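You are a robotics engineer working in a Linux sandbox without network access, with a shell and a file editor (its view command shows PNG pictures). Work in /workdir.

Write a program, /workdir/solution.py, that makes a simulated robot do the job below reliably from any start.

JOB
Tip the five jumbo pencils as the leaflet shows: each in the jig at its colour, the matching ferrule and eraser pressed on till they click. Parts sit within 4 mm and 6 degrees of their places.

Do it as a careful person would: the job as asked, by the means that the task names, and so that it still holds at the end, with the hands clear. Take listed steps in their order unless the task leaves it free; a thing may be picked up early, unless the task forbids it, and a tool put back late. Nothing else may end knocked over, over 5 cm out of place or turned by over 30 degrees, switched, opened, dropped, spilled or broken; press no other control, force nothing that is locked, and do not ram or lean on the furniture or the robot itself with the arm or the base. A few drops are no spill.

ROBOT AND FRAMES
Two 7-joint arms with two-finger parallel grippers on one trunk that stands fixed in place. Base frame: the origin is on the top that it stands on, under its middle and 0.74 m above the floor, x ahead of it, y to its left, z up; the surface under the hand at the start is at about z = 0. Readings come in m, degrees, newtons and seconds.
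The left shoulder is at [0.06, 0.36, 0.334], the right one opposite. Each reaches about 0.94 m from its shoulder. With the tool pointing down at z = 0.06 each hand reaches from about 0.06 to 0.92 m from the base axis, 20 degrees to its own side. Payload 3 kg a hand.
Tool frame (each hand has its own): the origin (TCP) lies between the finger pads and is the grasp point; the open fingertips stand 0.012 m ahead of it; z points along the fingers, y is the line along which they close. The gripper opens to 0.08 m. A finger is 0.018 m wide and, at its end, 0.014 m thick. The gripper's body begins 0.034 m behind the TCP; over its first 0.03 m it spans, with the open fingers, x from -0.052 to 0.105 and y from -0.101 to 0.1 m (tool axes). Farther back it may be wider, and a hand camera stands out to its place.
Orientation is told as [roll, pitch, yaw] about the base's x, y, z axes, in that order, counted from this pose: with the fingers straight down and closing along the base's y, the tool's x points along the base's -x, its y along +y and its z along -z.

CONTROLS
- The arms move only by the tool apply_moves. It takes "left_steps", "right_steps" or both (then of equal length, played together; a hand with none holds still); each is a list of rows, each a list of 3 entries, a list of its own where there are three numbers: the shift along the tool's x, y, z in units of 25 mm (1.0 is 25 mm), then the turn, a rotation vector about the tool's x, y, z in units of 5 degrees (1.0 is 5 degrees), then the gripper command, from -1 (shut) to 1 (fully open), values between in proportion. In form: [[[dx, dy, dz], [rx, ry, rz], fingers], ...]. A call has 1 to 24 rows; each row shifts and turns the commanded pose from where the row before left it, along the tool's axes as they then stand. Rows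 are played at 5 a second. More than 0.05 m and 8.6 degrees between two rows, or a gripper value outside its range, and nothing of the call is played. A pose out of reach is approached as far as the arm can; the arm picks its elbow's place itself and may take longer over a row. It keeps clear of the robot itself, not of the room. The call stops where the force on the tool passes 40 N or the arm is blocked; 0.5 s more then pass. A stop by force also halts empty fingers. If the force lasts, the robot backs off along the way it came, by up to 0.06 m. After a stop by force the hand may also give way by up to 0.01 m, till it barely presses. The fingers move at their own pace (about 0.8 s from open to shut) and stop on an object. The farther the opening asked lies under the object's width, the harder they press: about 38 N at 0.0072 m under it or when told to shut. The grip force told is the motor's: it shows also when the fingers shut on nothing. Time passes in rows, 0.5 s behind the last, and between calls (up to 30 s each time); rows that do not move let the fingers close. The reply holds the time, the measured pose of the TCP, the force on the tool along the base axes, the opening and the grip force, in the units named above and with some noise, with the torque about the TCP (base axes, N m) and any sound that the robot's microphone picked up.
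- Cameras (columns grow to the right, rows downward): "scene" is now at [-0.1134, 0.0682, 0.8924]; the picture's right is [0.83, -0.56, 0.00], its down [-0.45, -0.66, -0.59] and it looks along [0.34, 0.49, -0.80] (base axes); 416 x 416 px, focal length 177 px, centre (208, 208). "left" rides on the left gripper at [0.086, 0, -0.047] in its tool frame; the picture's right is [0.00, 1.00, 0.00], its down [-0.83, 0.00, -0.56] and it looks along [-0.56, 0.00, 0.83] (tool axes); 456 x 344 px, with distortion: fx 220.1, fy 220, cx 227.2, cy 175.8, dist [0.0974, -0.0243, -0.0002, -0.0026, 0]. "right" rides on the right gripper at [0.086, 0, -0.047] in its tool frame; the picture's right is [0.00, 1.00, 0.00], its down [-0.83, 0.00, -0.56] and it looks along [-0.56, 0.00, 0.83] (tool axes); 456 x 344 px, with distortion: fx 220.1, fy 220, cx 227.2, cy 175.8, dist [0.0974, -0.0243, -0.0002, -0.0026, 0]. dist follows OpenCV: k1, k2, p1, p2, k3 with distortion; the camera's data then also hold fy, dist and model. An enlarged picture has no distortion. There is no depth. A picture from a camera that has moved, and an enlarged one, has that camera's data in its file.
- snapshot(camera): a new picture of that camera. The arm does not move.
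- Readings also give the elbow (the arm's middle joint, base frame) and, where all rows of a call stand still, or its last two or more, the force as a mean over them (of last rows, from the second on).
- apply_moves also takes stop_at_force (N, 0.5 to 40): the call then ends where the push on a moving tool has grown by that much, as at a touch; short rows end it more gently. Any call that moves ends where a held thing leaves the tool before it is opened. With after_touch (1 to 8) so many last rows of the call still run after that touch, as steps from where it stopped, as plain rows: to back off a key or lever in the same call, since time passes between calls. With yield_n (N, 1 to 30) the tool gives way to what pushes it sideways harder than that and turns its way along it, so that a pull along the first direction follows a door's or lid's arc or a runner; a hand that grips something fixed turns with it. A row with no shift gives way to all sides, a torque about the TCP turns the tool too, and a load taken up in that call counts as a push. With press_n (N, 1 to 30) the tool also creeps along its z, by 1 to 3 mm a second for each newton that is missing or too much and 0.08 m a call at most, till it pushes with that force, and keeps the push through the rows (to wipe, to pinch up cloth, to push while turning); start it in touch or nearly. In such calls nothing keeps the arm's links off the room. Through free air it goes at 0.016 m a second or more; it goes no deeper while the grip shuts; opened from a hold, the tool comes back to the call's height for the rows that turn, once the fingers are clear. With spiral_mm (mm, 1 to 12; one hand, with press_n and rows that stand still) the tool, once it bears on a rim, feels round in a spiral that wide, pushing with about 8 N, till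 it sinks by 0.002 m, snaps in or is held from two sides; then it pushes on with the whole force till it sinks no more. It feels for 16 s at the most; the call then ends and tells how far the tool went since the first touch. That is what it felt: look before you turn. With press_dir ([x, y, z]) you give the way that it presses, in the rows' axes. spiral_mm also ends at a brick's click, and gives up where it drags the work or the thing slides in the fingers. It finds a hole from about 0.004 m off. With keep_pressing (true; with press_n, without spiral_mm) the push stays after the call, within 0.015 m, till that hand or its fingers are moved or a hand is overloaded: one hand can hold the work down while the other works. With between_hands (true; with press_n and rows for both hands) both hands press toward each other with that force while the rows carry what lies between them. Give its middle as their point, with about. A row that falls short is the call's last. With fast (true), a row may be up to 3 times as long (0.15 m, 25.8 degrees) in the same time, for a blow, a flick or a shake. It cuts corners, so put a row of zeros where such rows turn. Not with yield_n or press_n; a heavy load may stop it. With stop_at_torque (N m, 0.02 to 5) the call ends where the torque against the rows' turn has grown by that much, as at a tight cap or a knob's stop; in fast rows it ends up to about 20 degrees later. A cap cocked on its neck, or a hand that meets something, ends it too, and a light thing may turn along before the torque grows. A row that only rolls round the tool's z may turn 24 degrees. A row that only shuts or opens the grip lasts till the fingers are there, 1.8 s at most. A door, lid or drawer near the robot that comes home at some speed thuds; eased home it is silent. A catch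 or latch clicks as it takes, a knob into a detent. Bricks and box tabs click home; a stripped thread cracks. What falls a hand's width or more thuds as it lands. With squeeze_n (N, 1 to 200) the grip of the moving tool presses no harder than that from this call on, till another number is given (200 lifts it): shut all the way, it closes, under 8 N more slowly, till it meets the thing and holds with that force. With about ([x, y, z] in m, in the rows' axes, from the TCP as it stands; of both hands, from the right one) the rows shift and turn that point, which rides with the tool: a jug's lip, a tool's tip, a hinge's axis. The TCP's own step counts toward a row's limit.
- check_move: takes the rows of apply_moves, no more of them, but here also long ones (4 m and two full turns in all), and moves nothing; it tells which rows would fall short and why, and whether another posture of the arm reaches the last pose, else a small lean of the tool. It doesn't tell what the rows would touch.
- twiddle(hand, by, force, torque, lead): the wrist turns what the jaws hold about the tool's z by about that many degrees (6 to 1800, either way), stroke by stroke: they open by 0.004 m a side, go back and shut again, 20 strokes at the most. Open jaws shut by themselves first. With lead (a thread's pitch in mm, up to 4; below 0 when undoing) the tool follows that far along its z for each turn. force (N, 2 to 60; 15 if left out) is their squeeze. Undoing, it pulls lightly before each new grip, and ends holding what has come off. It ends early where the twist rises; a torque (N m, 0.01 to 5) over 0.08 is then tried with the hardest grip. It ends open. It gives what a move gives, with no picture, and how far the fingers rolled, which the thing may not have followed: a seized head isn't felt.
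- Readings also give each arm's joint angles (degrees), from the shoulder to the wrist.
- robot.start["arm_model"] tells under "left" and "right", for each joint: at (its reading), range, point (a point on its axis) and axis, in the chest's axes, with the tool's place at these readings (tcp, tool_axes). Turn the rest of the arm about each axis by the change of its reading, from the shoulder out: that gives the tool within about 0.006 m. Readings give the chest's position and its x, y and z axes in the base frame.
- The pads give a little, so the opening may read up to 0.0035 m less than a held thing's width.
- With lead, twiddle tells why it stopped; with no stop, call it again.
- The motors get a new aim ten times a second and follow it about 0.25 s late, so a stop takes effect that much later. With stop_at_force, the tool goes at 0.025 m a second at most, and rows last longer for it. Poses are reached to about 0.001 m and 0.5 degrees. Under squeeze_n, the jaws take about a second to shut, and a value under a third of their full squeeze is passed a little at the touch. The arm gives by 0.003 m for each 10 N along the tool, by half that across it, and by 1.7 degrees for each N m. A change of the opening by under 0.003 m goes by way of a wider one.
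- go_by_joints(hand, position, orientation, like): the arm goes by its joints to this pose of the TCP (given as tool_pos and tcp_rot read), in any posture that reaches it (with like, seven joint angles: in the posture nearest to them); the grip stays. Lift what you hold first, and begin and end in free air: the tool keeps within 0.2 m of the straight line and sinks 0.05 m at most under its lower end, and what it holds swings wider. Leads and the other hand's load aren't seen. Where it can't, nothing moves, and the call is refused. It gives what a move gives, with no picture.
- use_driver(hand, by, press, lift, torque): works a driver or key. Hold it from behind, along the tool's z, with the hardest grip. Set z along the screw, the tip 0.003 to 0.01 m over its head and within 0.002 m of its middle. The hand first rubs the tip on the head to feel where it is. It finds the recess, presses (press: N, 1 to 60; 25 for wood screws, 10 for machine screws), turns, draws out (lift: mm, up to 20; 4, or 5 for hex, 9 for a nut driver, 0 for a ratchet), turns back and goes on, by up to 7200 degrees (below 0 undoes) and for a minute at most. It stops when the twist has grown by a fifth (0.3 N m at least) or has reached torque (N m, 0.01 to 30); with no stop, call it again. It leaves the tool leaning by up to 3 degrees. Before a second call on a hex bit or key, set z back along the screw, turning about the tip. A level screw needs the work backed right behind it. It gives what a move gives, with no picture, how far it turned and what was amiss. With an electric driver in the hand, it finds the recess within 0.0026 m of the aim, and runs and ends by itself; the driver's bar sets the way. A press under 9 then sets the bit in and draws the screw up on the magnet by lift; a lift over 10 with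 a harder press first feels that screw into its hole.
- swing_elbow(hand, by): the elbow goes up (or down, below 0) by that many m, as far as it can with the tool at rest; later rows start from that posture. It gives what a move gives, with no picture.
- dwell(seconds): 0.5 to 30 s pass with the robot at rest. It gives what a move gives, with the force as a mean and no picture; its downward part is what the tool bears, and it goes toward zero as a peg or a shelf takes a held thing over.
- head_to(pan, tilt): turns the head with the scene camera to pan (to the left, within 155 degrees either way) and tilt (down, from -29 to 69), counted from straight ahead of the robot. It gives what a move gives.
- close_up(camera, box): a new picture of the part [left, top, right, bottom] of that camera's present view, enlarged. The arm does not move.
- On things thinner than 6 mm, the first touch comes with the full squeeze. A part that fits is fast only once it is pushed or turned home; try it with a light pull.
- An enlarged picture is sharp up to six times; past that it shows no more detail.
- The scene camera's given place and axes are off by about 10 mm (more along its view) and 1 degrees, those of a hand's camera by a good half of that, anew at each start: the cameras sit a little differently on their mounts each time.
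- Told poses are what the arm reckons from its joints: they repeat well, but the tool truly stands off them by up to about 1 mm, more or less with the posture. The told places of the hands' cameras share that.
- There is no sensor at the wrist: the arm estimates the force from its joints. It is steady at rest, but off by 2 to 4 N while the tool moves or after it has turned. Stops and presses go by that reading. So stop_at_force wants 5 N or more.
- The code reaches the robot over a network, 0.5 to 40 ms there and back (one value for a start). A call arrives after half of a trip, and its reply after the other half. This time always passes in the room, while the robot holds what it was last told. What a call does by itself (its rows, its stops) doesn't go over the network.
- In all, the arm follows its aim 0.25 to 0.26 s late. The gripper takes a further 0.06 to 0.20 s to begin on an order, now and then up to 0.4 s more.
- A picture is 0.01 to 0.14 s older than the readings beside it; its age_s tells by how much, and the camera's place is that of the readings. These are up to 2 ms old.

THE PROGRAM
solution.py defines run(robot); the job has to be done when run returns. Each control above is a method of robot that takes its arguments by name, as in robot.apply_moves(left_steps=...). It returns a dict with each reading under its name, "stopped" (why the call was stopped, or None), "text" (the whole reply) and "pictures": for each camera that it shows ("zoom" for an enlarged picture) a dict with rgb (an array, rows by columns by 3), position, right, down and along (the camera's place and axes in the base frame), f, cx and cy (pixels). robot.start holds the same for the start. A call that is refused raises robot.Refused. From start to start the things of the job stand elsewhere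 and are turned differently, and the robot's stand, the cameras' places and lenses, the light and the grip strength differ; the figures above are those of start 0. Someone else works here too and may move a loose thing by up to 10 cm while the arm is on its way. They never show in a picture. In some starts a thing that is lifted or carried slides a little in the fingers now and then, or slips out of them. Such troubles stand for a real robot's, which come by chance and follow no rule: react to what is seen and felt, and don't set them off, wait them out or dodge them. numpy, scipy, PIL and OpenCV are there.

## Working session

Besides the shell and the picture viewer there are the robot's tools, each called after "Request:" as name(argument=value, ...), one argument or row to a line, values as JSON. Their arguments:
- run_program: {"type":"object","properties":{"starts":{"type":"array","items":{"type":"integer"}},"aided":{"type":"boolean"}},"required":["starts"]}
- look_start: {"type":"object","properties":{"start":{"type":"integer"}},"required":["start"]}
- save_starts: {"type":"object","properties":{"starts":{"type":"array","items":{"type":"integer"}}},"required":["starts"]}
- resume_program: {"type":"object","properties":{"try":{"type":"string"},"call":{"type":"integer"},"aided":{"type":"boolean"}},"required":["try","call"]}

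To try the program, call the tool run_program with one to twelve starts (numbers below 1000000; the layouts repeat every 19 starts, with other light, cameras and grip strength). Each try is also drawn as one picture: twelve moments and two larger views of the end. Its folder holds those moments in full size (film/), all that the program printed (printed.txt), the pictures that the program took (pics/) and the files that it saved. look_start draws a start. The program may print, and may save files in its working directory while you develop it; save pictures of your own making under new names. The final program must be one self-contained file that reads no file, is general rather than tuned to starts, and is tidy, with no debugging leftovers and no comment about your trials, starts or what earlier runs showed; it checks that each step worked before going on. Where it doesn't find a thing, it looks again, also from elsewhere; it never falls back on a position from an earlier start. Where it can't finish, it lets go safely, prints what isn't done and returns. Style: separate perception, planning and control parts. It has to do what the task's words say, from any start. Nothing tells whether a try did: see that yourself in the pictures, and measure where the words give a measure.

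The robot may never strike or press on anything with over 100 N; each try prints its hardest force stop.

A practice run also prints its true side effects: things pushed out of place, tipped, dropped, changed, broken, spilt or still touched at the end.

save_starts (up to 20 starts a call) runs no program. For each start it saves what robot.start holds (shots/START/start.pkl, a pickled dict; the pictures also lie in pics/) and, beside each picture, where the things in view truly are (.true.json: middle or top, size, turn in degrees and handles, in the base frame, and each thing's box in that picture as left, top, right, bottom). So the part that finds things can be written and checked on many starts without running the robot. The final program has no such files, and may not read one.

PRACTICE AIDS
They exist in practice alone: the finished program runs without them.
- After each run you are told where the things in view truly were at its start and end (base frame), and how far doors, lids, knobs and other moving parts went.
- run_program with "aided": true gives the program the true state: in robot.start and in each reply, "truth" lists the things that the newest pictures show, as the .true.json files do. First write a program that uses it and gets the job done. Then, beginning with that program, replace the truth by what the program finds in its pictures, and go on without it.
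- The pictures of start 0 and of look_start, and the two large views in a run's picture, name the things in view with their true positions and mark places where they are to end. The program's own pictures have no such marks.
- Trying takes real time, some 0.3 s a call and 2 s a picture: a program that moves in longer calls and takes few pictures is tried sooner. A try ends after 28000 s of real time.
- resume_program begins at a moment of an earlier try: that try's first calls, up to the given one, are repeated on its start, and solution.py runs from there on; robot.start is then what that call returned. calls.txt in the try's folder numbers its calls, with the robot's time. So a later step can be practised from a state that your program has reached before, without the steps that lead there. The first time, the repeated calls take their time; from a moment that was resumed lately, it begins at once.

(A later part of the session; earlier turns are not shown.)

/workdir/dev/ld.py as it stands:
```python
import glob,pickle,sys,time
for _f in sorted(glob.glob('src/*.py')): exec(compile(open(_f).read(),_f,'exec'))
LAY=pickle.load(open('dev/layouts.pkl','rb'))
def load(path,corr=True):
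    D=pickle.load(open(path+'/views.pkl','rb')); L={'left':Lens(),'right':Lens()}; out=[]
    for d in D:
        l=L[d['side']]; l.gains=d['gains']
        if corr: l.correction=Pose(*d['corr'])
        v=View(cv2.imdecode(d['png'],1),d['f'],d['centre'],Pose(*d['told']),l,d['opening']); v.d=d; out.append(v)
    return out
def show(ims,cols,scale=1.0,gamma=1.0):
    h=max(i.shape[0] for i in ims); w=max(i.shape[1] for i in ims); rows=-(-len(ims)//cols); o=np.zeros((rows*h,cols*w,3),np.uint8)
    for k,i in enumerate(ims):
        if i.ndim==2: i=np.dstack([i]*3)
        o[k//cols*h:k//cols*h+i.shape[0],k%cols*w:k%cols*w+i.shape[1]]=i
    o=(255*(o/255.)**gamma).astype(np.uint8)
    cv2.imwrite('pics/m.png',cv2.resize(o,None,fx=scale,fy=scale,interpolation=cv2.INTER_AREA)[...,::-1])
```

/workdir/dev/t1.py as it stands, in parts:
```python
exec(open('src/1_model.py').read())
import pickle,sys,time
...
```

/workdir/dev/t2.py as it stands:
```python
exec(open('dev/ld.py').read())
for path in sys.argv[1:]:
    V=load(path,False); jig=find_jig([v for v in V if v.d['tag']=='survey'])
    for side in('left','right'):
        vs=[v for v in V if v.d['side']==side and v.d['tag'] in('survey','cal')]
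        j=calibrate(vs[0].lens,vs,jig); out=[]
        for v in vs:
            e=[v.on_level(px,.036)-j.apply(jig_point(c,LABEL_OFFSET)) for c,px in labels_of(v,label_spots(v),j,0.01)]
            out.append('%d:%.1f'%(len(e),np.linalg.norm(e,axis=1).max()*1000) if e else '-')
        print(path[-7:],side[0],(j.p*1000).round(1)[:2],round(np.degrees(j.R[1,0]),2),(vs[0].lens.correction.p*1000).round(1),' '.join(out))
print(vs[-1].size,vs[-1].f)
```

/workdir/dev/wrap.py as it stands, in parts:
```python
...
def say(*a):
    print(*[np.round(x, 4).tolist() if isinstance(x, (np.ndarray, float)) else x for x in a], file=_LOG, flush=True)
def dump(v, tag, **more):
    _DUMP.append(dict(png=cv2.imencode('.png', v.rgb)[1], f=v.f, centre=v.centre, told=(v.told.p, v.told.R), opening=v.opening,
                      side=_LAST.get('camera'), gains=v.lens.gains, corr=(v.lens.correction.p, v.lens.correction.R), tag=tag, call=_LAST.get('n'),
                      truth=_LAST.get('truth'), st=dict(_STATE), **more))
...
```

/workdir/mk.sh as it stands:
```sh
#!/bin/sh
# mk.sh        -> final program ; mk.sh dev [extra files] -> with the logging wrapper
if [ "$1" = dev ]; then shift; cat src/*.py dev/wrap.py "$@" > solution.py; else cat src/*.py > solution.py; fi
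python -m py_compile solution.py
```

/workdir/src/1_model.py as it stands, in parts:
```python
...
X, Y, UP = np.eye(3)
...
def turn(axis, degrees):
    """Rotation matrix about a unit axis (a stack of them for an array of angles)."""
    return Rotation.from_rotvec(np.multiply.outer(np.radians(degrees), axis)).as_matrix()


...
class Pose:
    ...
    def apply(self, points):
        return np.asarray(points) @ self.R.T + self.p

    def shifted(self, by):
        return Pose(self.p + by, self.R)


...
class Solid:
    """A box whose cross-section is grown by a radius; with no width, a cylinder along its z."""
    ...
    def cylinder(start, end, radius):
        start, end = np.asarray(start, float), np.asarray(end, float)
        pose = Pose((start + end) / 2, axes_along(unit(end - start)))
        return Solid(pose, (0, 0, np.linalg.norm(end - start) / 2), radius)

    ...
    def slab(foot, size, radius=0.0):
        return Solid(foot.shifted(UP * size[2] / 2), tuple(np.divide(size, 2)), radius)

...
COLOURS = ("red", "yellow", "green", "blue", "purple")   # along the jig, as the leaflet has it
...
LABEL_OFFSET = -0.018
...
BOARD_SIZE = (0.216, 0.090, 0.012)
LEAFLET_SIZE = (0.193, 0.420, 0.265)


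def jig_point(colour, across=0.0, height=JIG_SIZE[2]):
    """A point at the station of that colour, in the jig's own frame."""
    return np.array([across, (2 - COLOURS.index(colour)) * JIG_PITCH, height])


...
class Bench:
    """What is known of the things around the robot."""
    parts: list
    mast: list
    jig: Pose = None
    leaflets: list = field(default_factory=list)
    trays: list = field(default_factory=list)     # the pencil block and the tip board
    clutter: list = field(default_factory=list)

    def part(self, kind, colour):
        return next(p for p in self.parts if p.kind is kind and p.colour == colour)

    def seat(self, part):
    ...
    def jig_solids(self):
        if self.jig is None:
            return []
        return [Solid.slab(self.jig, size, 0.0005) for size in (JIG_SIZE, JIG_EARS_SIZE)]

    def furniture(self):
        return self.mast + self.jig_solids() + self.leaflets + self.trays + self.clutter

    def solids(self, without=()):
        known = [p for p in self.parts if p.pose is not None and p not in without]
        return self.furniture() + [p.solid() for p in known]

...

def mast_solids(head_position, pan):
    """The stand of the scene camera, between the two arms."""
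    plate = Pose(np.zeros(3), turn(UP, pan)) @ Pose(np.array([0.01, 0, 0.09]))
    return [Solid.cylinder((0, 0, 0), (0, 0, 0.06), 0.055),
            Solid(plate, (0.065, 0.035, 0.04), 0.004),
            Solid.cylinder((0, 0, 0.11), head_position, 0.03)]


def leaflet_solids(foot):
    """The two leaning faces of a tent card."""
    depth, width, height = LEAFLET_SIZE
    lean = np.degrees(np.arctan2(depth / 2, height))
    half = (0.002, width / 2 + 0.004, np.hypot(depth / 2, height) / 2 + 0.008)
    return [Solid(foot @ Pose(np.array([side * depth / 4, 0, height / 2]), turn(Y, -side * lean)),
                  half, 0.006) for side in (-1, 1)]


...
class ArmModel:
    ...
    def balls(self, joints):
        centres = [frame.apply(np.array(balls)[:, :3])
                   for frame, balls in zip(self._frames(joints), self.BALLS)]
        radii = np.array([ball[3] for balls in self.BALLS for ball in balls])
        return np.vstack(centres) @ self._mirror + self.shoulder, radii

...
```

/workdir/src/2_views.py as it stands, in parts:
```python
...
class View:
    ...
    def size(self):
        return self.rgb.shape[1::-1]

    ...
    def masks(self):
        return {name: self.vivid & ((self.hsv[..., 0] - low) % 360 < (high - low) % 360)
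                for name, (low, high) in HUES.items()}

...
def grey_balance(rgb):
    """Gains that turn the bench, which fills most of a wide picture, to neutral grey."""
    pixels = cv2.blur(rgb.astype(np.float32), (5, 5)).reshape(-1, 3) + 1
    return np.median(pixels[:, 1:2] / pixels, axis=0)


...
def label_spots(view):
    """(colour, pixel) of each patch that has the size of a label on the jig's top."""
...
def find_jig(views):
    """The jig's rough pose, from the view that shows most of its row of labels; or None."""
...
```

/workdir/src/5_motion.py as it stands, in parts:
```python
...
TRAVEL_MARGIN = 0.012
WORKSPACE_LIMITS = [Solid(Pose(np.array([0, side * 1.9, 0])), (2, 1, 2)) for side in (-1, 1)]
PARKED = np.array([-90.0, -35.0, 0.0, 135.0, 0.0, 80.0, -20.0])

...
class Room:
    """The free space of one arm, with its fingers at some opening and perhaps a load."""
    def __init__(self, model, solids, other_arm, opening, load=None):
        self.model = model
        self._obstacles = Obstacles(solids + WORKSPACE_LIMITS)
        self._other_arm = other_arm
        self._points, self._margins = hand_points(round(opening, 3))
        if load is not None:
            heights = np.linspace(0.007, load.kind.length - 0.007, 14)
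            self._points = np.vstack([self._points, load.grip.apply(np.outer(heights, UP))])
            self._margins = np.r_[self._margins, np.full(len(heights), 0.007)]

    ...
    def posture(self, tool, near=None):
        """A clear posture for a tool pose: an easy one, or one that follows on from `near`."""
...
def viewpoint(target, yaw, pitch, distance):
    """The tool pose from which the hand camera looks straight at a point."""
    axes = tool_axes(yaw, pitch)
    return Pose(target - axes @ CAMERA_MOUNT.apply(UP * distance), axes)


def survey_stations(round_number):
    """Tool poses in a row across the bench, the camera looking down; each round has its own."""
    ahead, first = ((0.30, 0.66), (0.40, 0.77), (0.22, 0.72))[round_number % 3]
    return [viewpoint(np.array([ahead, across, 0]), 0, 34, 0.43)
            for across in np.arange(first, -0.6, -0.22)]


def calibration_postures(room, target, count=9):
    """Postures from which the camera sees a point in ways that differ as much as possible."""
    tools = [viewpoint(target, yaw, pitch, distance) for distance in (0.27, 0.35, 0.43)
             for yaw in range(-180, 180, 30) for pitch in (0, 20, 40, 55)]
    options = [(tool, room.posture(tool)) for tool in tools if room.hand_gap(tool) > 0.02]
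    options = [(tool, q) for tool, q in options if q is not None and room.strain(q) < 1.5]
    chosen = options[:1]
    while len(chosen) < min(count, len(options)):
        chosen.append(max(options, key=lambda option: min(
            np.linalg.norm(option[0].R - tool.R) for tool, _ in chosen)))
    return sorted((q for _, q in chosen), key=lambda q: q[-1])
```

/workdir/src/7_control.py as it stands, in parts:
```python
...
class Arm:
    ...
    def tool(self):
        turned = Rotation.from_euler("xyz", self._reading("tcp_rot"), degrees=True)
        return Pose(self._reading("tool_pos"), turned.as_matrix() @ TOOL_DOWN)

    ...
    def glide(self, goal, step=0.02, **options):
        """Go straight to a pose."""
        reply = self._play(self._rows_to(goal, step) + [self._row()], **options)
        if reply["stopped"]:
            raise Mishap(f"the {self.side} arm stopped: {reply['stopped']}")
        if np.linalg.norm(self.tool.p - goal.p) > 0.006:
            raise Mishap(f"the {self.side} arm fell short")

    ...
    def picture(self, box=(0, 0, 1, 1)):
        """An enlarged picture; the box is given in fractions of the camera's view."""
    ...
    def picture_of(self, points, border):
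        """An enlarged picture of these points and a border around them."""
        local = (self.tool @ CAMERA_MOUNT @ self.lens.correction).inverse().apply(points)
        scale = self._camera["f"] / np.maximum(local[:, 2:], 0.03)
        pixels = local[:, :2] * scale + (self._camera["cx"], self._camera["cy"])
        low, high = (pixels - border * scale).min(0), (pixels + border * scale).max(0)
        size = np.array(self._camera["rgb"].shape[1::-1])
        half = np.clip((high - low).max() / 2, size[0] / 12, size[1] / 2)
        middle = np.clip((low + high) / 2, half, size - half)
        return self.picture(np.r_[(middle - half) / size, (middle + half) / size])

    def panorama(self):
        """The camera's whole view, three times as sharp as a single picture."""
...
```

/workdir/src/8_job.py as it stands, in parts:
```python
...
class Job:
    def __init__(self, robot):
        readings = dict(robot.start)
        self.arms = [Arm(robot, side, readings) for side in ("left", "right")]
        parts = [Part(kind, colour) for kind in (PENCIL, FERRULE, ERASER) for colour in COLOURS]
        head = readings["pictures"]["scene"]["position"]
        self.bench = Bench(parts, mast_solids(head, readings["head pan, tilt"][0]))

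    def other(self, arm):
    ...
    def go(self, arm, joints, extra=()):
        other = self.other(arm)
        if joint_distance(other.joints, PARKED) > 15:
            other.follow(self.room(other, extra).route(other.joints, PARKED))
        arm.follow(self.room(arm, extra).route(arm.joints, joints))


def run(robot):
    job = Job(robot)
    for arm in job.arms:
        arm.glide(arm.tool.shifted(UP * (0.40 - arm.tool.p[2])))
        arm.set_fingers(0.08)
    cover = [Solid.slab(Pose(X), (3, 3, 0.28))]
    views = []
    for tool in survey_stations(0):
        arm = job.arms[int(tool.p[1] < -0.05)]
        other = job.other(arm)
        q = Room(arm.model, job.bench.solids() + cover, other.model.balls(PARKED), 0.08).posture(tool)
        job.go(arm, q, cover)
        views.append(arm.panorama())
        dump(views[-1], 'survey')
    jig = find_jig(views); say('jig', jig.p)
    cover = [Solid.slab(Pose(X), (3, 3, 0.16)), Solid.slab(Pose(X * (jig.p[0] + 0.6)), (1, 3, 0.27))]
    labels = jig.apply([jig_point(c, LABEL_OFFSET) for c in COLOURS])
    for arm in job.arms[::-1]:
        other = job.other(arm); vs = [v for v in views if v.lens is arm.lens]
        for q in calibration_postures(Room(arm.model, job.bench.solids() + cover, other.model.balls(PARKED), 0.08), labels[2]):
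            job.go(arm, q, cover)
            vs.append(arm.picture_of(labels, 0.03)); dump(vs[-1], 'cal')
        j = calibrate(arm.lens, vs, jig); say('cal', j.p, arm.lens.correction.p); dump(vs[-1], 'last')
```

View /workdir/pics/m.png

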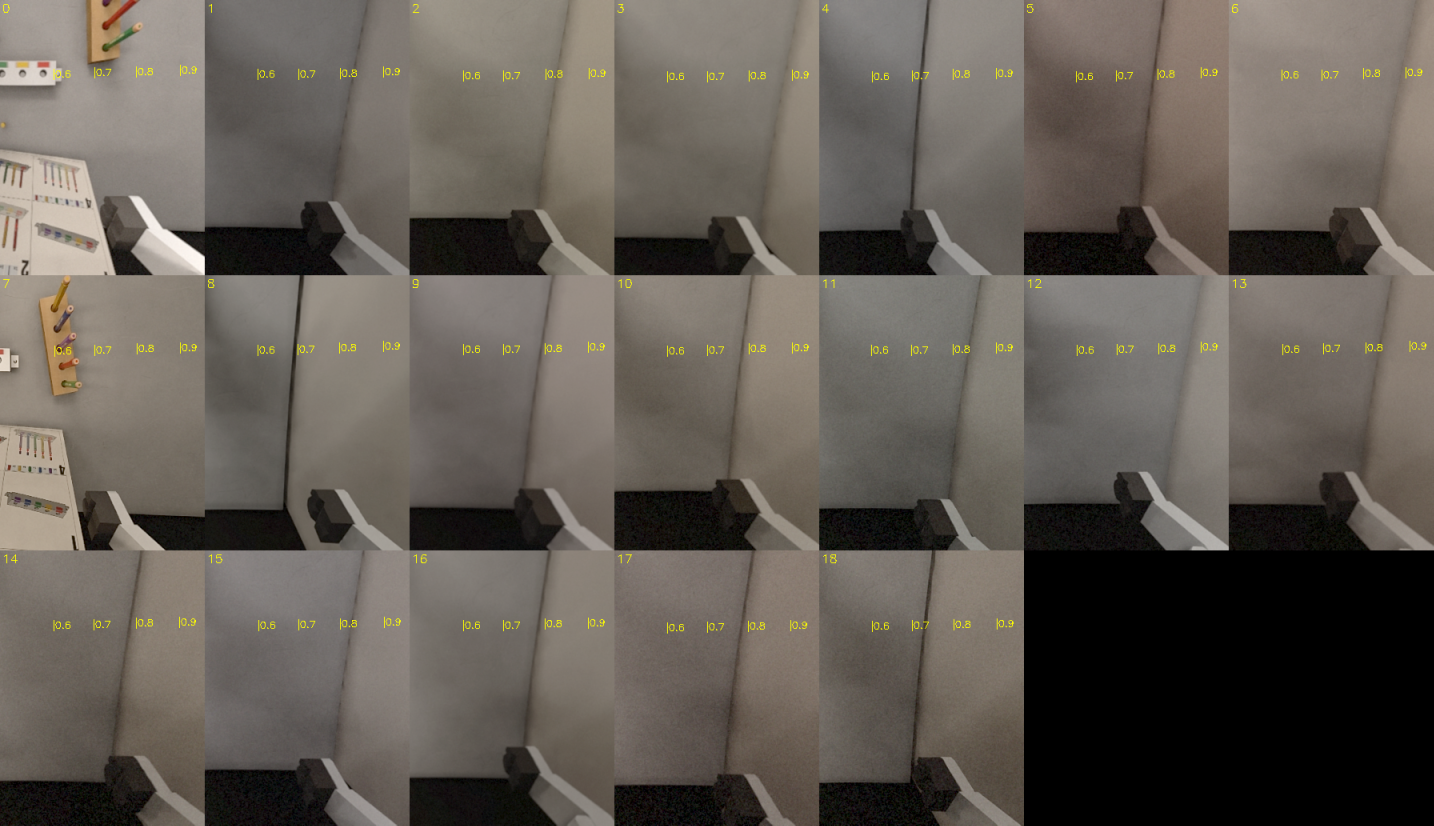

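```bash
cd /workdir && python - <<'E'
s=open('src/1_model.py').read()
a=s.index("def mast_solids"); b=s.index("def leaflet_solids")
s=s[:a]+s[b:]
s=s.replace('''LEAFLET_SIZE = (0.193, 0.420, 0.265)
''','''LEAFLET_SIZE = (0.193, 0.420, 0.265)
MAST = [Solid.cylinder((0, 0, 0), (0, 0, 0.06), 0.055),   # the stand of the scene camera
        Solid(Pose(np.array([0.01, 0, 0.09])), (0.065, 0.035, 0.04), 0.004),
        Solid.cylinder((0, 0, 0.11), (-0.15, 0, 0.95), 0.034)]
''')
s=s.replace("    mast: list\n","")
s=s.replace('''    def furniture(self):
        return self.mast + self.jig_solids() + self.leaflets + self.trays + self.clutter
''','''    def walls(self):
        """Bounds for the arms: the bench's depth, and their own room or that of the kit."""
        across = 0.0 if self.jig is None else self.jig.p[1]
        middles = (X * 1.71, X * -1.3, Y * (1 + max(0.7, across + 0.55)),
                   Y * (-1 + min(-0.7, across - 0.7)))
        return [Solid(Pose(middle), (1, 1, 2)) for middle in middles]

    def furniture(self):
        return MAST + self.walls() + self.jig_solids() + self.leaflets + self.trays + self.clutter
''')
open('src/1_model.py','w').write(s)
s=open('src/5_motion.py').read()
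s=s.replace("WORKSPACE_LIMITS = [Solid(Pose(np.array([0, side * 1.9, 0])), (2, 1, 2)) for side in (-1, 1)]\n","").replace("solids + WORKSPACE_LIMITS","solids")
s=s.replace("[-90.0, -35.0, 0.0, 135.0, 0.0, 80.0, -20.0]","[-40.0, -45.0, 0.0, 140.0, 0.0, 85.0, 0.0]")
a=s.index("def survey_stations"); b=s.index("def calibration_postures")
s=s[:a]+'''def station(ahead, across):
    """The tool pose from which the hand camera looks down on the bench from high up."""
    return viewpoint(np.array([ahead, across, 0]), 0, 34, 0.43)


'''+s[b:]
open('src/5_motion.py','w').write(s)
s=open('src/8_job.py').read()
s=s.replace('''        head = readings["pictures"]["scene"]["position"]
        self.bench = Bench(parts, mast_solids(head, readings["head pan, tilt"][0]))
''','''        self.bench = Bench(parts)
''')
s=s[:s.index("def run(robot)")]+'''def run(robot):
    job = Job(robot)
    for arm in job.arms:
        arm.glide(arm.tool.shifted(UP * (0.40 - arm.tool.p[2])))
        out = (arm.tool.p - arm.model.shoulder) * (1, 1, 0)
        az = np.clip(np.degrees(np.arctan2(out[1], out[0])), -30, 30)
        arm.glide(Pose(arm.model.shoulder + turn(UP, az) @ (0.37, 0, 0.07), arm.tool.R))
    cover = [Solid.slab(Pose(X), (3, 3, 0.28))]
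    def pano(x, y):
        arm = job.arms[int(y < -0.05)]
        q = Room(arm.model, job.bench.solids() + cover, job.other(arm).model.balls(PARKED), 0.08).posture(station(x, y))
        job.go(arm, q, cover)
        return arm.panorama()
    for y in (0.2, -0.15, 0.5):
        v = pano(0.3, y); dump(v, 'first')
        jig = job.bench.jig = find_jig([v])
        if jig: break
    say('jig', jig.p)
    views = []
    for dy in (0.34, 0.17, 0, -0.17, -0.34, -0.48):
        views.append(pano(jig.p[0], max(jig.p[1] + dy, -0.6)))
        dump(views[-1], 'survey')
    cover = [Solid.slab(Pose(X), (3, 3, 0.16)), Solid.slab(Pose(X * (jig.p[0] + 0.6)), (1, 3, 0.27))]
    labels = jig.apply([jig_point(c, LABEL_OFFSET) for c in COLOURS])
    for arm in job.arms[::-1]:
        other = job.other(arm); vs = [v for v in views if v.lens is arm.lens]
        job.go(arm, PARKED, cover)
        if arm.lens.gains is None: arm.lens.gains = grey_balance(arm.picture().rgb)
        for side in (-1, 1):
            dump(arm.picture_of(arm.tool.apply([[0.009, side * 0.046, 0.012]]), 0.025), 'finger')
        for q in calibration_postures(Room(arm.model, job.bench.solids() + cover, other.model.balls(PARKED), 0.08), labels[2]):
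            job.go(arm, q, cover)
            vs.append(arm.picture_of(labels, 0.04)); dump(vs[-1], 'cal')
'''
open('src/8_job.py','w').write(s)
s=open('src/7_control.py').read()
s=s.replace('''        half = np.clip((high - low).max() / 2, size[0] / 12, size[1] / 2)
        middle = np.clip((low + high) / 2, half, size - half)
        return self.picture(np.r_[(middle - half) / size, (middle + half) / size])
''','''        half = np.clip(((high - low) / size).max(), 1 / 6, 1) / 2
        middle = np.clip((low + high) / 2 / size, half, 1 - half)
        return self.picture(np.r_[middle - half, middle + half].clip(0, 1))
''')
open('src/7_control.py','w').write(s)
E
./mk.sh dev
```

```text
(no output)
```

Request:
run_program(
  starts=[19,20,21,22,23,24,26,27,32,34],
  aided=true,
)

```text
start 19: the program ran to its end; ended at 130 s after 179 calls; force stops 0; side effects: none; picture: runs/014_start19/film.png
truly, at the start (base frame, m): jumbo pencil middle [0.213, 0.697, 0.077], turned -83.0 degrees; jumbo pencil middle [0.088, 0.681, 0.077], turned -58.0 degrees; jumbo pencil middle [0.255, 0.702, 0.077], turned -33.0 degrees; jumbo pencil middle [0.13, 0.686, 0.077], turned -8.0 degrees; jumbo pencil middle [0.171, 0.692, 0.077], turned 17.0 degrees; eraser plug middle [0.275, 0.323, 0.011], turned -91.0 degrees; ferrule middle [0.376, 0.428, 0.009], turned -179.0 degrees; eraser plug middle [0.428, 0.467, 0.011], turned -176.0 degrees; eraser plug middle [0.225, 0.453, 0.011], turned 116.0 degrees; leaflet middle [0.609, -0.12, 0.133], turned -90.0 degrees; jumbo pencil block middle [0.171, 0.692, 0.016], turned -83.0 degrees; cutter board middle [0.27, 0.05, 0.012], turned -90.0 degrees; tip board middle [0.305, 0.245, 0.006], turned -90.0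 degrees; bell housing middle [0.4, -0.27, 0.034], turned -90.0 degrees
truly, at the end (base frame, m): jumbo pencil middle [0.213, 0.697, 0.077], turned -83.0 degrees; jumbo pencil middle [0.088, 0.681, 0.077], turned -58.0 degrees; jumbo pencil middle [0.255, 0.702, 0.077], turned -33.0 degrees; jumbo pencil middle [0.13, 0.686, 0.077], turned -8.0 degrees; jumbo pencil middle [0.171, 0.692, 0.077], turned 17.0 degrees; eraser plug middle [0.275, 0.323, 0.011], turned -91.0 degrees; ferrule middle [0.376, 0.428, 0.009], turned -179.0 degrees; eraser plug middle [0.428, 0.467, 0.011], turned -176.0 degrees; eraser plug middle [0.225, 0.453, 0.011], turned 116.0 degrees; tip board middle [0.305, 0.245, 0.006], turned -90.0 degrees; leaflet middle [0.595, 0.469, 0.133], turned -98.0 degrees

start 20: the program ran to its end; ended at 142 s after 190 calls; force stops 0; side effects: none; picture: runs/014_start20/film.png
truly, at the start (base frame, m): jumbo pencil middle [0.379, 0.249, 0.077], turned -81.0 degrees; jumbo pencil middle [0.255, 0.23, 0.077], turned -56.0 degrees; jumbo pencil middle [0.421, 0.256, 0.077], turned -31.0 degrees; jumbo pencil middle [0.296, 0.236, 0.077], turned -6.0 degrees; jumbo pencil middle [0.338, 0.243, 0.077], turned 19.0 degrees; leaflet middle [0.61, 0.077, 0.133], turned -88.0 degrees; leaflet middle [0.609, -0.57, 0.133], turned -90.0 degrees; jumbo pencil block middle [0.338, 0.243, 0.016], turned -81.0 degrees; tip board middle [0.305, -0.205, 0.006], turned -90.0 degrees; cutter board middle [0.27, -0.4, 0.012], turned -90.0 degrees
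truly, at the end (base frame, m): jumbo pencil middle [0.338, 0.243, 0.077], turned 19.0 degrees; eraser plug middle [0.409, 0.071, 0.011], turned 115.0 degrees; ferrule middle [0.381, -0.125, 0.009], turned -88.0 degrees; eraser plug middle [0.309, -0.138, 0.005], turned 176.0 degrees; ferrule middle [0.425, -0.293, 0.009], turned -144.0 degrees; ferrule middle [0.238, -0.118, 0.009], turned -160.0 degrees; eraser plug middle [0.441, -0.241, 0.011], turned 57.0 degrees; tip board middle [0.305, -0.205, 0.006], turned -90.0 degrees; jumbo pencil block middle [0.338, 0.243, 0.016], turned -81.0 degrees; leaflet middle [0.61, 0.077, 0.133], turned -88.0 degrees; new cutter middle [0.27, -0.43, 0.033], turned -90.0 degrees

start 21: the program ran to its end; ended at 123 s after 178 calls; force stops 0; side effects: none; picture: runs/014_start21/film.png
truly, at the start (base frame, m): jumbo pencil middle [0.273, 0.223, 0.077], turned -20.0 degrees; leaflet middle [0.541, 0.097, 0.133], turned -94.0 degrees; jumbo pencil block middle [0.273, 0.223, 0.016], turned -120.0 degrees; tip board middle [0.255, -0.205, 0.006], turned -90.0 degrees
truly, at the end (base frame, m): jumbo pencil middle [0.345, 0.181, 0.077], turned -70.0 degrees; eraser plug middle [0.163, -0.031, 0.011], turned -152.0 degrees; eraser plug middle [0.374, 0.085, 0.011], turned 98.0 degrees; eraser plug middle [0.302, 0.08, 0.011], turned 127.0 degrees; ferrule middle [0.395, 0.012, 0.009], turned -101.0 degrees; eraser plug middle [0.164, 0.022, 0.011], turned -22.0 degrees; jumbo pencil block middle [0.273, 0.223, 0.016], turned -120.0 degrees; tip board middle [0.255, -0.205, 0.006], turned -90.0 degrees; leaflet middle [0.541, 0.097, 0.133], turned -94.0 degrees

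start 22: the program ran to its end; ended at 150 s after 201 calls; force stops 0; side effects: none; picture: runs/014_start22/film.png
truly, at the start (base frame, m): jumbo pencil middle [0.351, 0.281, 0.077], turned -89.0 degrees; jumbo pencil middle [0.225, 0.278, 0.077], turned -64.0 degrees; jumbo pencil middle [0.393, 0.282, 0.077], turned -39.0 degrees; jumbo pencil middle [0.267, 0.279, 0.077], turned -14.0 degrees; jumbo pencil middle [0.309, 0.28, 0.077], turned 11.0 degrees; ferrule middle [0.594, -0.122, 0.009], turned 50.0 degrees; leaflet middle [0.569, 0.16, 0.133], turned -97.0 degrees; rusty cutter middle [0.39, -0.38, 0.021], turned -90.0 degrees; jumbo pencil block middle [0.309, 0.28, 0.016], turned -89.0 degrees; leaflet middle [0.609, -0.52, 0.133], turned -90.0 degrees; new cutter middle [0.27, -0.38, 0.033], turned -90.0 degrees; cutter board middle [0.27, -0.35, 0.012], turned -90.0 degrees; tip board middle [0.181, -0.118, 0.006], turned -107.0 degrees
truly, at the end (base frame, m): eraser plug middle [0.169, 0.049, 0.011], turned 90.0 degrees; eraser plug middle [0.416, 0.009, 0.011], turned 56.0 degrees; eraser plug middle [0.37, -0.033, 0.011], turned 153.0 degrees; tip board middle [0.181, -0.118, 0.006], turned -107.0 degrees; leaflet middle [0.569, 0.16, 0.133], turned -97.0 degrees; bell housing middle [0.4, -0.67, 0.034], turned -90.0 degrees

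start 23: the program ran to its end; ended at 119 s after 177 calls; force stops 0; side effects: none; picture: runs/014_start23/film.png
truly, at the start (base frame, m): jumbo pencil middle [0.232, 0.19, 0.077], turned -55.0 degrees; jumbo pencil middle [0.128, 0.118, 0.077], turned -30.0 degrees; jumbo pencil middle [0.266, 0.213, 0.077], turned -5.0 degrees; jumbo pencil middle [0.162, 0.142, 0.077], turned 20.0 degrees; jumbo pencil middle [0.197, 0.166, 0.077], turned 45.0 degrees; eraser plug middle [0.479, -0.368, 0.011], turned -145.0 degrees; leaflet middle [0.526, -0.023, 0.133], turned -89.0 degrees; rusty cutter middle [0.39, -0.47, 0.021], turned -90.0 degrees; rusty cutter middle [0.39, -0.53, 0.021], turned -90.0 degrees; new cutter middle [0.27, -0.47, 0.033], turned -90.0 degrees; new cutter middle [0.27, -0.53, 0.033], turned -90.0 degrees; leaflet middle [0.609, -0.67, 0.133], turned -90.0 degrees; cutter board middle [0.27, -0.5, 0.012], turned -90.0 degrees; tip board middle [0.305, -0.305, 0.006], turned -90.0 degrees
truly, at the end (base frame, m): jumbo pencil middle [0.232, 0.19, 0.077], turned -55.0 degrees; jumbo pencil middle [0.128, 0.118, 0.077], turned -30.0 degrees; jumbo pencil middle [0.266, 0.213, 0.077], turned -5.0 degrees; jumbo pencil middle [0.162, 0.142, 0.077], turned 20.0 degrees; jumbo pencil middle [0.197, 0.166, 0.077], turned 45.0 degrees; eraser plug middle [0.221, -0.101, 0.011], turned 74.0 degrees; ferrule middle [0.323, -0.418, 0.009], turned -109.0 degrees; eraser plug middle [0.155, -0.099, 0.011], turned 125.0 degrees; ferrule middle [0.297, -0.378, 0.009], turned -60.0 degrees; eraser plug middle [0.158, -0.147, 0.011], turned 94.0 degrees; ferrule middle [0.14, -0.231, 0.009], turned -164.0 degrees; eraser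 plug middle [0.479, -0.368, 0.011], turned -145.0 degrees; eraser plug middle [0.185, -0.223, 0.011], turned 155.0 degrees; leaflet middle [0.526, -0.023, 0.133], turned -89.0 degrees; jumbo pencil block middle [0.197, 0.166, 0.016], turned -55.0 degrees; tip board middle [0.305, -0.305, 0.006], turned -90.0 degrees

start 24: the program ran to its end; ended at 130 s after 185 calls; force stops 0; side effects: none; picture: runs/014_start24/film.png
truly, at the start (base frame, m): jumbo pencil middle [0.318, 0.242, 0.077], turned -68.0 degrees; jumbo pencil middle [0.201, 0.196, 0.077], turned -43.0 degrees; jumbo pencil middle [0.357, 0.258, 0.077], turned -18.0 degrees; jumbo pencil middle [0.24, 0.211, 0.077], turned 7.0 degrees; jumbo pencil middle [0.279, 0.227, 0.077], turned 32.0 degrees; eraser plug middle [0.409, -0.051, 0.011], turned 4.0 degrees; ferrule middle [0.411, -0.143, 0.009], turned 51.0 degrees; leaflet middle [0.584, 0.058, 0.133], turned -89.0 degrees; tip board middle [0.298, -0.291, 0.006], turned -71.0 degrees; rusty cutter middle [0.39, -0.42, 0.021], turned -90.0 degrees; jumbo pencil block middle [0.279, 0.227, 0.016], turned -68.0 degrees; rusty cutter middle [0.39, -0.48, 0.021], turned -90.0 degrees; new cutter middle [0.27, -0.42, 0.033], turned -90.0 degrees
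truly, at the end (base frame, m): jumbo pencil middle [0.318, 0.242, 0.077], turned -68.0 degrees; jumbo pencil middle [0.201, 0.196, 0.077], turned -43.0 degrees; jumbo pencil middle [0.357, 0.258, 0.077], turned -18.0 degrees; jumbo pencil middle [0.24, 0.211, 0.077], turned 7.0 degrees; jumbo pencil middle [0.279, 0.227, 0.077], turned 32.0 degrees; ferrule middle [0.184, -0.078, 0.009], turned -24.0 degrees; eraser plug middle [0.409, -0.051, 0.011], turned 4.0 degrees; ferrule middle [0.411, -0.143, 0.009], turned 51.0 degrees; eraser plug middle [0.177, -0.139, 0.011], turned 28.0 degrees; eraser plug middle [0.22, -0.114, 0.011], turned 110.0 degrees; eraser plug middle [0.245, -0.071, 0.011], turned 45.0 degrees; ferrule middle [0.254, -0.102, 0.009], turned 179.0 degrees; jumbo pencil block middle [0.279, 0.227, 0.016], turned -68.0 degrees; leaflet middle [0.584, 0.058, 0.133], turned -89.0 degrees; new cutter middle [0.27, -0.48, 0.033], turned -90.0 degrees; new cutter middle [0.27, -0.42, 0.033], turned -90.0 degrees

start 26: the program ran to its end; ended at 33 s after 50 calls; force stops 0; side effects: none; picture: runs/014_start26/film.png
truly, at the start (base frame, m): jumbo pencil middle [0.319, 0.62, 0.077], turned -78.0 degrees; jumbo pencil middle [0.36, 0.629, 0.077], turned -28.0 degrees; jumbo pencil middle [0.236, 0.604, 0.077], turned -3.0 degrees; jumbo pencil middle [0.277, 0.612, 0.077], turned 22.0 degrees; eraser plug middle [0.49, 0.132, 0.011], turned 132.0 degrees; ferrule middle [0.388, 0.32, 0.009], turned 85.0 degrees; eraser plug middle [0.267, 0.331, 0.011], turned 5.0 degrees; eraser plug middle [0.558, 0.174, 0.011], turned 172.0 degrees; ferrule middle [0.343, 0.16, 0.017], turned -91.0 degrees; eraser plug middle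 [0.356, 0.232, 0.011], turned 121.0 degrees; leaflet middle [0.566, 0.419, 0.133], turned -94.0 degrees; rusty cutter middle [0.39, -0.02, 0.021], turned -90.0 degrees; jumbo pencil block middle [0.277, 0.612, 0.016], turned -78.0 degrees; rusty cutter middle [0.39, -0.08, 0.021], turned -90.0 degrees; tip board middle [0.301, 0.139, 0.006], turned -91.0 degrees; leaflet middle [0.609, -0.22, 0.133], turned -90.0 degrees
truly, at the end (base frame, m): jumbo pencil middle [0.319, 0.62, 0.077], turned -78.0 degrees; jumbo pencil middle [0.36, 0.629, 0.077], turned -28.0 degrees; jumbo pencil middle [0.236, 0.604, 0.077], turned -3.0 degrees; jumbo pencil middle [0.277, 0.612, 0.077], turned 22.0 degrees; eraser plug middle [0.49, 0.132, 0.011], turned 132.0 degrees; ferrule middle [0.388, 0.32, 0.009], turned 85.0 degrees; eraser plug middle [0.267, 0.331, 0.011], turned 5.0 degrees; ferrule middle [0.343, 0.16, 0.017], turned -91.0 degrees; eraser plug middle [0.356, 0.232, 0.011], turned 121.0 degrees; leaflet middle [0.566, 0.419, 0.133], turned -94.0 degrees; jumbo pencil block middle [0.277, 0.612, 0.016], turned -78.0 degrees
CRASH Traceback (most recent call last):
  File "solution.py", line 894, in run
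    try: _real_run(_Proxy(robot))
         ~~~~~~~~~^^^^^^^^^^^^^^^
  File "solution.py", line 841, in run
    say('jig', jig.p)
               ^^^^^
AttributeError: 'NoneType' object has no attribute 'p'

start 27: the program ran to its end; ended at 144 s after 200 calls; force stops 0; side effects: none; picture: runs/014_start27/film.png
truly, at the start (base frame, m): jumbo pencil middle [0.232, 0.098, 0.077], turned -39.0 degrees; jumbo pencil middle [0.27, 0.117, 0.077], turned 11.0 degrees; jumbo pencil middle [0.307, 0.135, 0.077], turned 36.0 degrees; eraser plug middle [0.448, -0.16, 0.011], turned -25.0 degrees; ferrule middle [0.476, -0.209, 0.009], turned 151.0 degrees; ferrule middle [0.378, -0.351, 0.017], turned -95.0 degrees; eraser plug middle [0.519, -0.428, 0.011], turned -164.0 degrees; ferrule middle [0.42, -0.355, 0.017], turned -95.0 degrees; tip board middle [0.376, -0.373, 0.006], turned -95.0 degrees; rusty cutter middle [0.39, -0.52, 0.021], turned -90.0 degrees; leaflet middle [0.605, -0.13, 0.133], turned -89.0 degrees; rusty cutter middle [0.39, -0.58, 0.021], turned -90.0 degrees; jumbo pencil block middle [0.307, 0.135, 0.016], turned -64.0 degrees; cutter board middle [0.27, -0.55, 0.012], turned -90.0 degrees; new cutter middle [0.27, -0.58, 0.033], turned -90.0 degrees
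truly, at the end (base frame, m): jumbo pencil middle [0.232, 0.098, 0.077], turned -39.0 degrees; jumbo pencil middle [0.27, 0.117, 0.077], turned 11.0 degrees; ferrule middle [0.188, -0.139, 0.009], turned 170.0 degrees; eraser plug middle [0.448, -0.16, 0.011], turned -25.0 degrees; ferrule middle [0.476, -0.209, 0.009], turned 151.0 degrees; eraser plug middle [0.102, -0.133, 0.011], turned 151.0 degrees; ferrule middle [0.378, -0.351, 0.017], turned -95.0 degrees; eraser plug middle [0.519, -0.428, 0.011], turned -164.0 degrees; ferrule middle [0.164, -0.203, 0.009], turned 171.0 degrees; eraser plug middle [0.221, -0.039, 0.011], turned -63.0 degrees; ferrule middle [0.42, -0.355, 0.017], turned -95.0 degrees; jumbo pencil block middle [0.307, 0.135, 0.016], turned -64.0 degrees; leaflet middle [0.605, -0.13, 0.133], turned -89.0 degrees; new cutter middle [0.27, -0.58, 0.033], turned -90.0 degrees; new cutter middle [0.27, -0.52, 0.033], turned -90.0 degrees; tip board middle [0.376, -0.373, 0.006], turned -95.0 degrees

start 32: the program ran to its end; ended at 124 s after 181 calls; force stops 0; side effects: none; picture: runs/014_start32/film.png
truly, at the start (base frame, m): eraser plug middle [0.462, -0.129, 0.011], turned -49.0 degrees; leaflet middle [0.506, 0.144, 0.133], turned -84.0 degrees; tip board middle [0.305, -0.205, 0.006], turned -90.0 degrees
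truly, at the end (base frame, m): eraser plug middle [0.462, -0.129, 0.011], turned -49.0 degrees; ferrule middle [0.405, -0.131, 0.009], turned 154.0 degrees; ferrule middle [0.321, -0.139, 0.007], turned 23.0 degrees; ferrule middle [0.365, -0.119, 0.009], turned 104.0 degrees; eraser plug middle [0.194, -0.012, 0.011], turned -141.0 degrees; jumbo pencil block middle [0.218, 0.239, 0.016], turned -60.0 degrees; tip board middle [0.305, -0.205, 0.006], turned -90.0 degrees; leaflet middle [0.506, 0.144, 0.133], turned -84.0 degrees; new cutter middle [0.27, -0.43, 0.033], turned -90.0 degrees

start 34: the program ran to its end; ended at 129 s after 182 calls; force stops 0; side effects: none; picture: runs/014_start34/film.png
truly, at the start (base frame, m): jumbo pencil middle [0.136, 0.166, 0.077], turned -34.0 degrees; jumbo pencil middle [0.172, 0.188, 0.077], turned 16.0 degrees; jumbo pencil middle [0.209, 0.209, 0.077], turned 41.0 degrees; leaflet middle [0.564, 0.14, 0.133], turned -89.0 degrees; tip board middle [0.255, -0.205, 0.006], turned -90.0 degrees
truly, at the end (base frame, m): eraser plug middle [0.323, -0.026, 0.011], turned 88.0 degrees; eraser plug middle [0.365, -0.055, 0.011], turned 178.0 degrees; eraser plug middle [0.379, -0.091, 0.011], turned -90.0 degrees; ferrule middle [0.318, -0.064, 0.009], turned 104.0 degrees; jumbo pencil block middle [0.209, 0.209, 0.016], turned -59.0 degrees; tip board middle [0.255, -0.205, 0.006], turned -90.0 degrees; leaflet middle [0.564, 0.14, 0.133], turned -89.0 degrees
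```

```bash
cd /workdir && cat >> dev/ld.py <<'E'
PAL=dict(red=(255,0,0),wood=(160,110,60),yellow=(255,255,0),green=(0,255,0),blue=(0,90,255),purple=(220,0,255))
def paint(v):
    o=v.rgb//3
    for c,m in v.masks.items(): o[m]=PAL[c]
    return o
E
cat > /tmp/a.py <<'E'
exec(open('dev/ld.py').read())
V=load('runs/014_start26'); v=V[2]; print(v.lens.gains,list(label_spots(v)))
ims=[v.rgb[350:697,280:736],paint(v)[350:697,280:736]]
for s in (19,22,27):
    ims+=[v.rgb for v in load('runs/014_start%d'%s) if v.d['tag']=='finger'][1:3]
show(ims,4,0.9,0.8)
E
rm pics/m.png; python /tmp/a.py; python dev/t2.py $(ls -d runs/014_* | grep -v 26)
```

```text
[0.90222955 1.         1.1168246 ] [('red', array([618.51401782, 502.00589243])), ('yellow', array([533.48838853, 502.43308731])), ('blue', array([362.52760888, 502.99125465]))]
start19 l [303.8 470.8] 0.03 [ 6.1 -9.   6.9] 3:0.1 4:0.3 4:0.3 4:0.3 3:0.5 - 5:0.9 5:0.5 5:0.6 4:0.6 5:0.5 5:0.7 2:0.7 5:0.4 5:0.3
start19 r [304.  470.6] -0.49 [  1.6   2.  -12.6] 4:0.5 4:0.5 4:0.7 4:0.7 5:0.4 5:1.2 5:0.9 5:1.0 5:0.4
start20 l [304.8  18.5] 0.01 [ 1.7  5.5 -0.5] 2:0.3 4:0.6 4:0.3 2:0.3 5:0.5 4:0.5 5:0.4 2:0.4 4:0.9 5:0.3 5:0.3 5:0.8
start20 r [304.9  18.9] 0.0 [ 1.1  8.4 -1.6] 3:0.7 1:0.6 - 4:1.1 4:0.5 5:1.0 2:0.6 5:0.9 5:0.5 5:0.8 5:1.0 2:0.3
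start21 l [254.7  19.4] 0.04 [ 2.8  3.7 11.5] 3:0.6 5:0.6 4:0.5 4:0.6 5:0.7 4:0.5 5:0.9 5:0.7 4:0.8 5:0.4 5:0.7 5:0.8
start21 r [254.8  19.1] 0.06 [-0.8 -2.3  3.3] 5:0.3 2:0.5 - 5:1.5 5:0.3 5:0.4 5:0.3 2:0.4 5:0.5 5:0.6 5:0.2 5:0.7
start22 l [303.9  70.4] 0.03 [ -1.4   0.1 -11.2] 2:0.5 4:0.9 4:0.4 5:0.7 4:1.2 4:0.6 5:1.1 4:0.5 5:0.3 5:0.8 5:1.1 2:0.2
start22 r [304.4  69.2] -0.04 [-0.6 -4.6  1.1] 5:0.4 3:1.2 - 5:0.6 4:0.3 5:0.7 2:0.5 5:0.6 5:0.2 5:0.5 5:0.7 3:0.7
start23 l [305.3 -81.3] -0.04 [ 6.6 -1.  -1.5] 3:0.4 4:0.3 5:0.3 5:0.2 5:0.4 2:0.3 5:0.4 5:0.2 5:0.4 5:0.5 2:0.2
start23 r [306.1 -80.1] 0.09 [ -2.4   1.7 -13.9] 4:0.4 5:1.2 3:1.2 - 5:1.2 5:0.7 5:1.1 4:2.1 4:0.8 5:1.0 5:0.7 5:0.8 5:1.2
start24 l [305.  -30.5] 0.02 [-3.5 -0.8 -0.6] 2:0.3 5:0.4 4:0.3 5:0.5 5:0.1 5:0.1 3:0.2 5:0.3 5:0.1 5:0.1 5:0.5 3:0.2
start24 r [305.2 -30.1] -0.05 [  6.4  -3.3 -12.4] 5:1.5 4:1.6 1:1.9 5:1.6 5:1.0 5:2.1 5:0.5 4:0.9 5:2.2 5:1.2 5:1.3 5:1.7
start27 l [ 305.6 -128.9] 0.03 [ 0.4 -3.5 -1.1] 2:0.6 3:0.2 5:0.4 4:0.3 5:0.5 2:0.3 5:0.6 5:0.2 5:0.4 5:0.7 2:0.1
start27 r [ 305.1 -129.4] -0.02 [-1.2  2.  -1.2] 4:0.5 5:0.8 3:0.8 1:1.4 5:1.1 5:0.4 5:0.8 5:1.4 4:0.5 3:0.2 5:0.7 5:0.7 5:1.1
start32 l [306.  20.] -0.0 [ 1.9 -2.3  4.1] 2:0.4 5:0.4 3:0.2 3:0.4 5:0.3 4:0.2 4:0.6 3:0.4 5:0.2 5:0.4 4:0.2 4:0.4
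start32 r [305.4  20.8] 0.07 [  3.9  -5.3 -10.1] 4:0.7 4:1.1 1:0.9 5:1.5 4:0.7 5:1.0 2:0.6 5:1.7 5:0.5 5:0.9 4:0.9 2:0.7
start34 l [255.9  20.2] -0.01 [-2.  -6.8  4.2] 2:0.3 5:0.5 3:0.4 3:0.7 5:0.7 5:0.7 5:0.3 3:0.3 5:0.7 5:0.6 5:0.3 5:0.9
start34 r [255.6  20.2] 0.04 [-6.1 -3.4 -6. ] 5:0.8 3:0.9 - 3:0.5 4:0.2 5:0.3 5:0.9 2:0.3 5:1.3 5:0.3 5:0.5 5:0.7
(456, 347) 462.7
```

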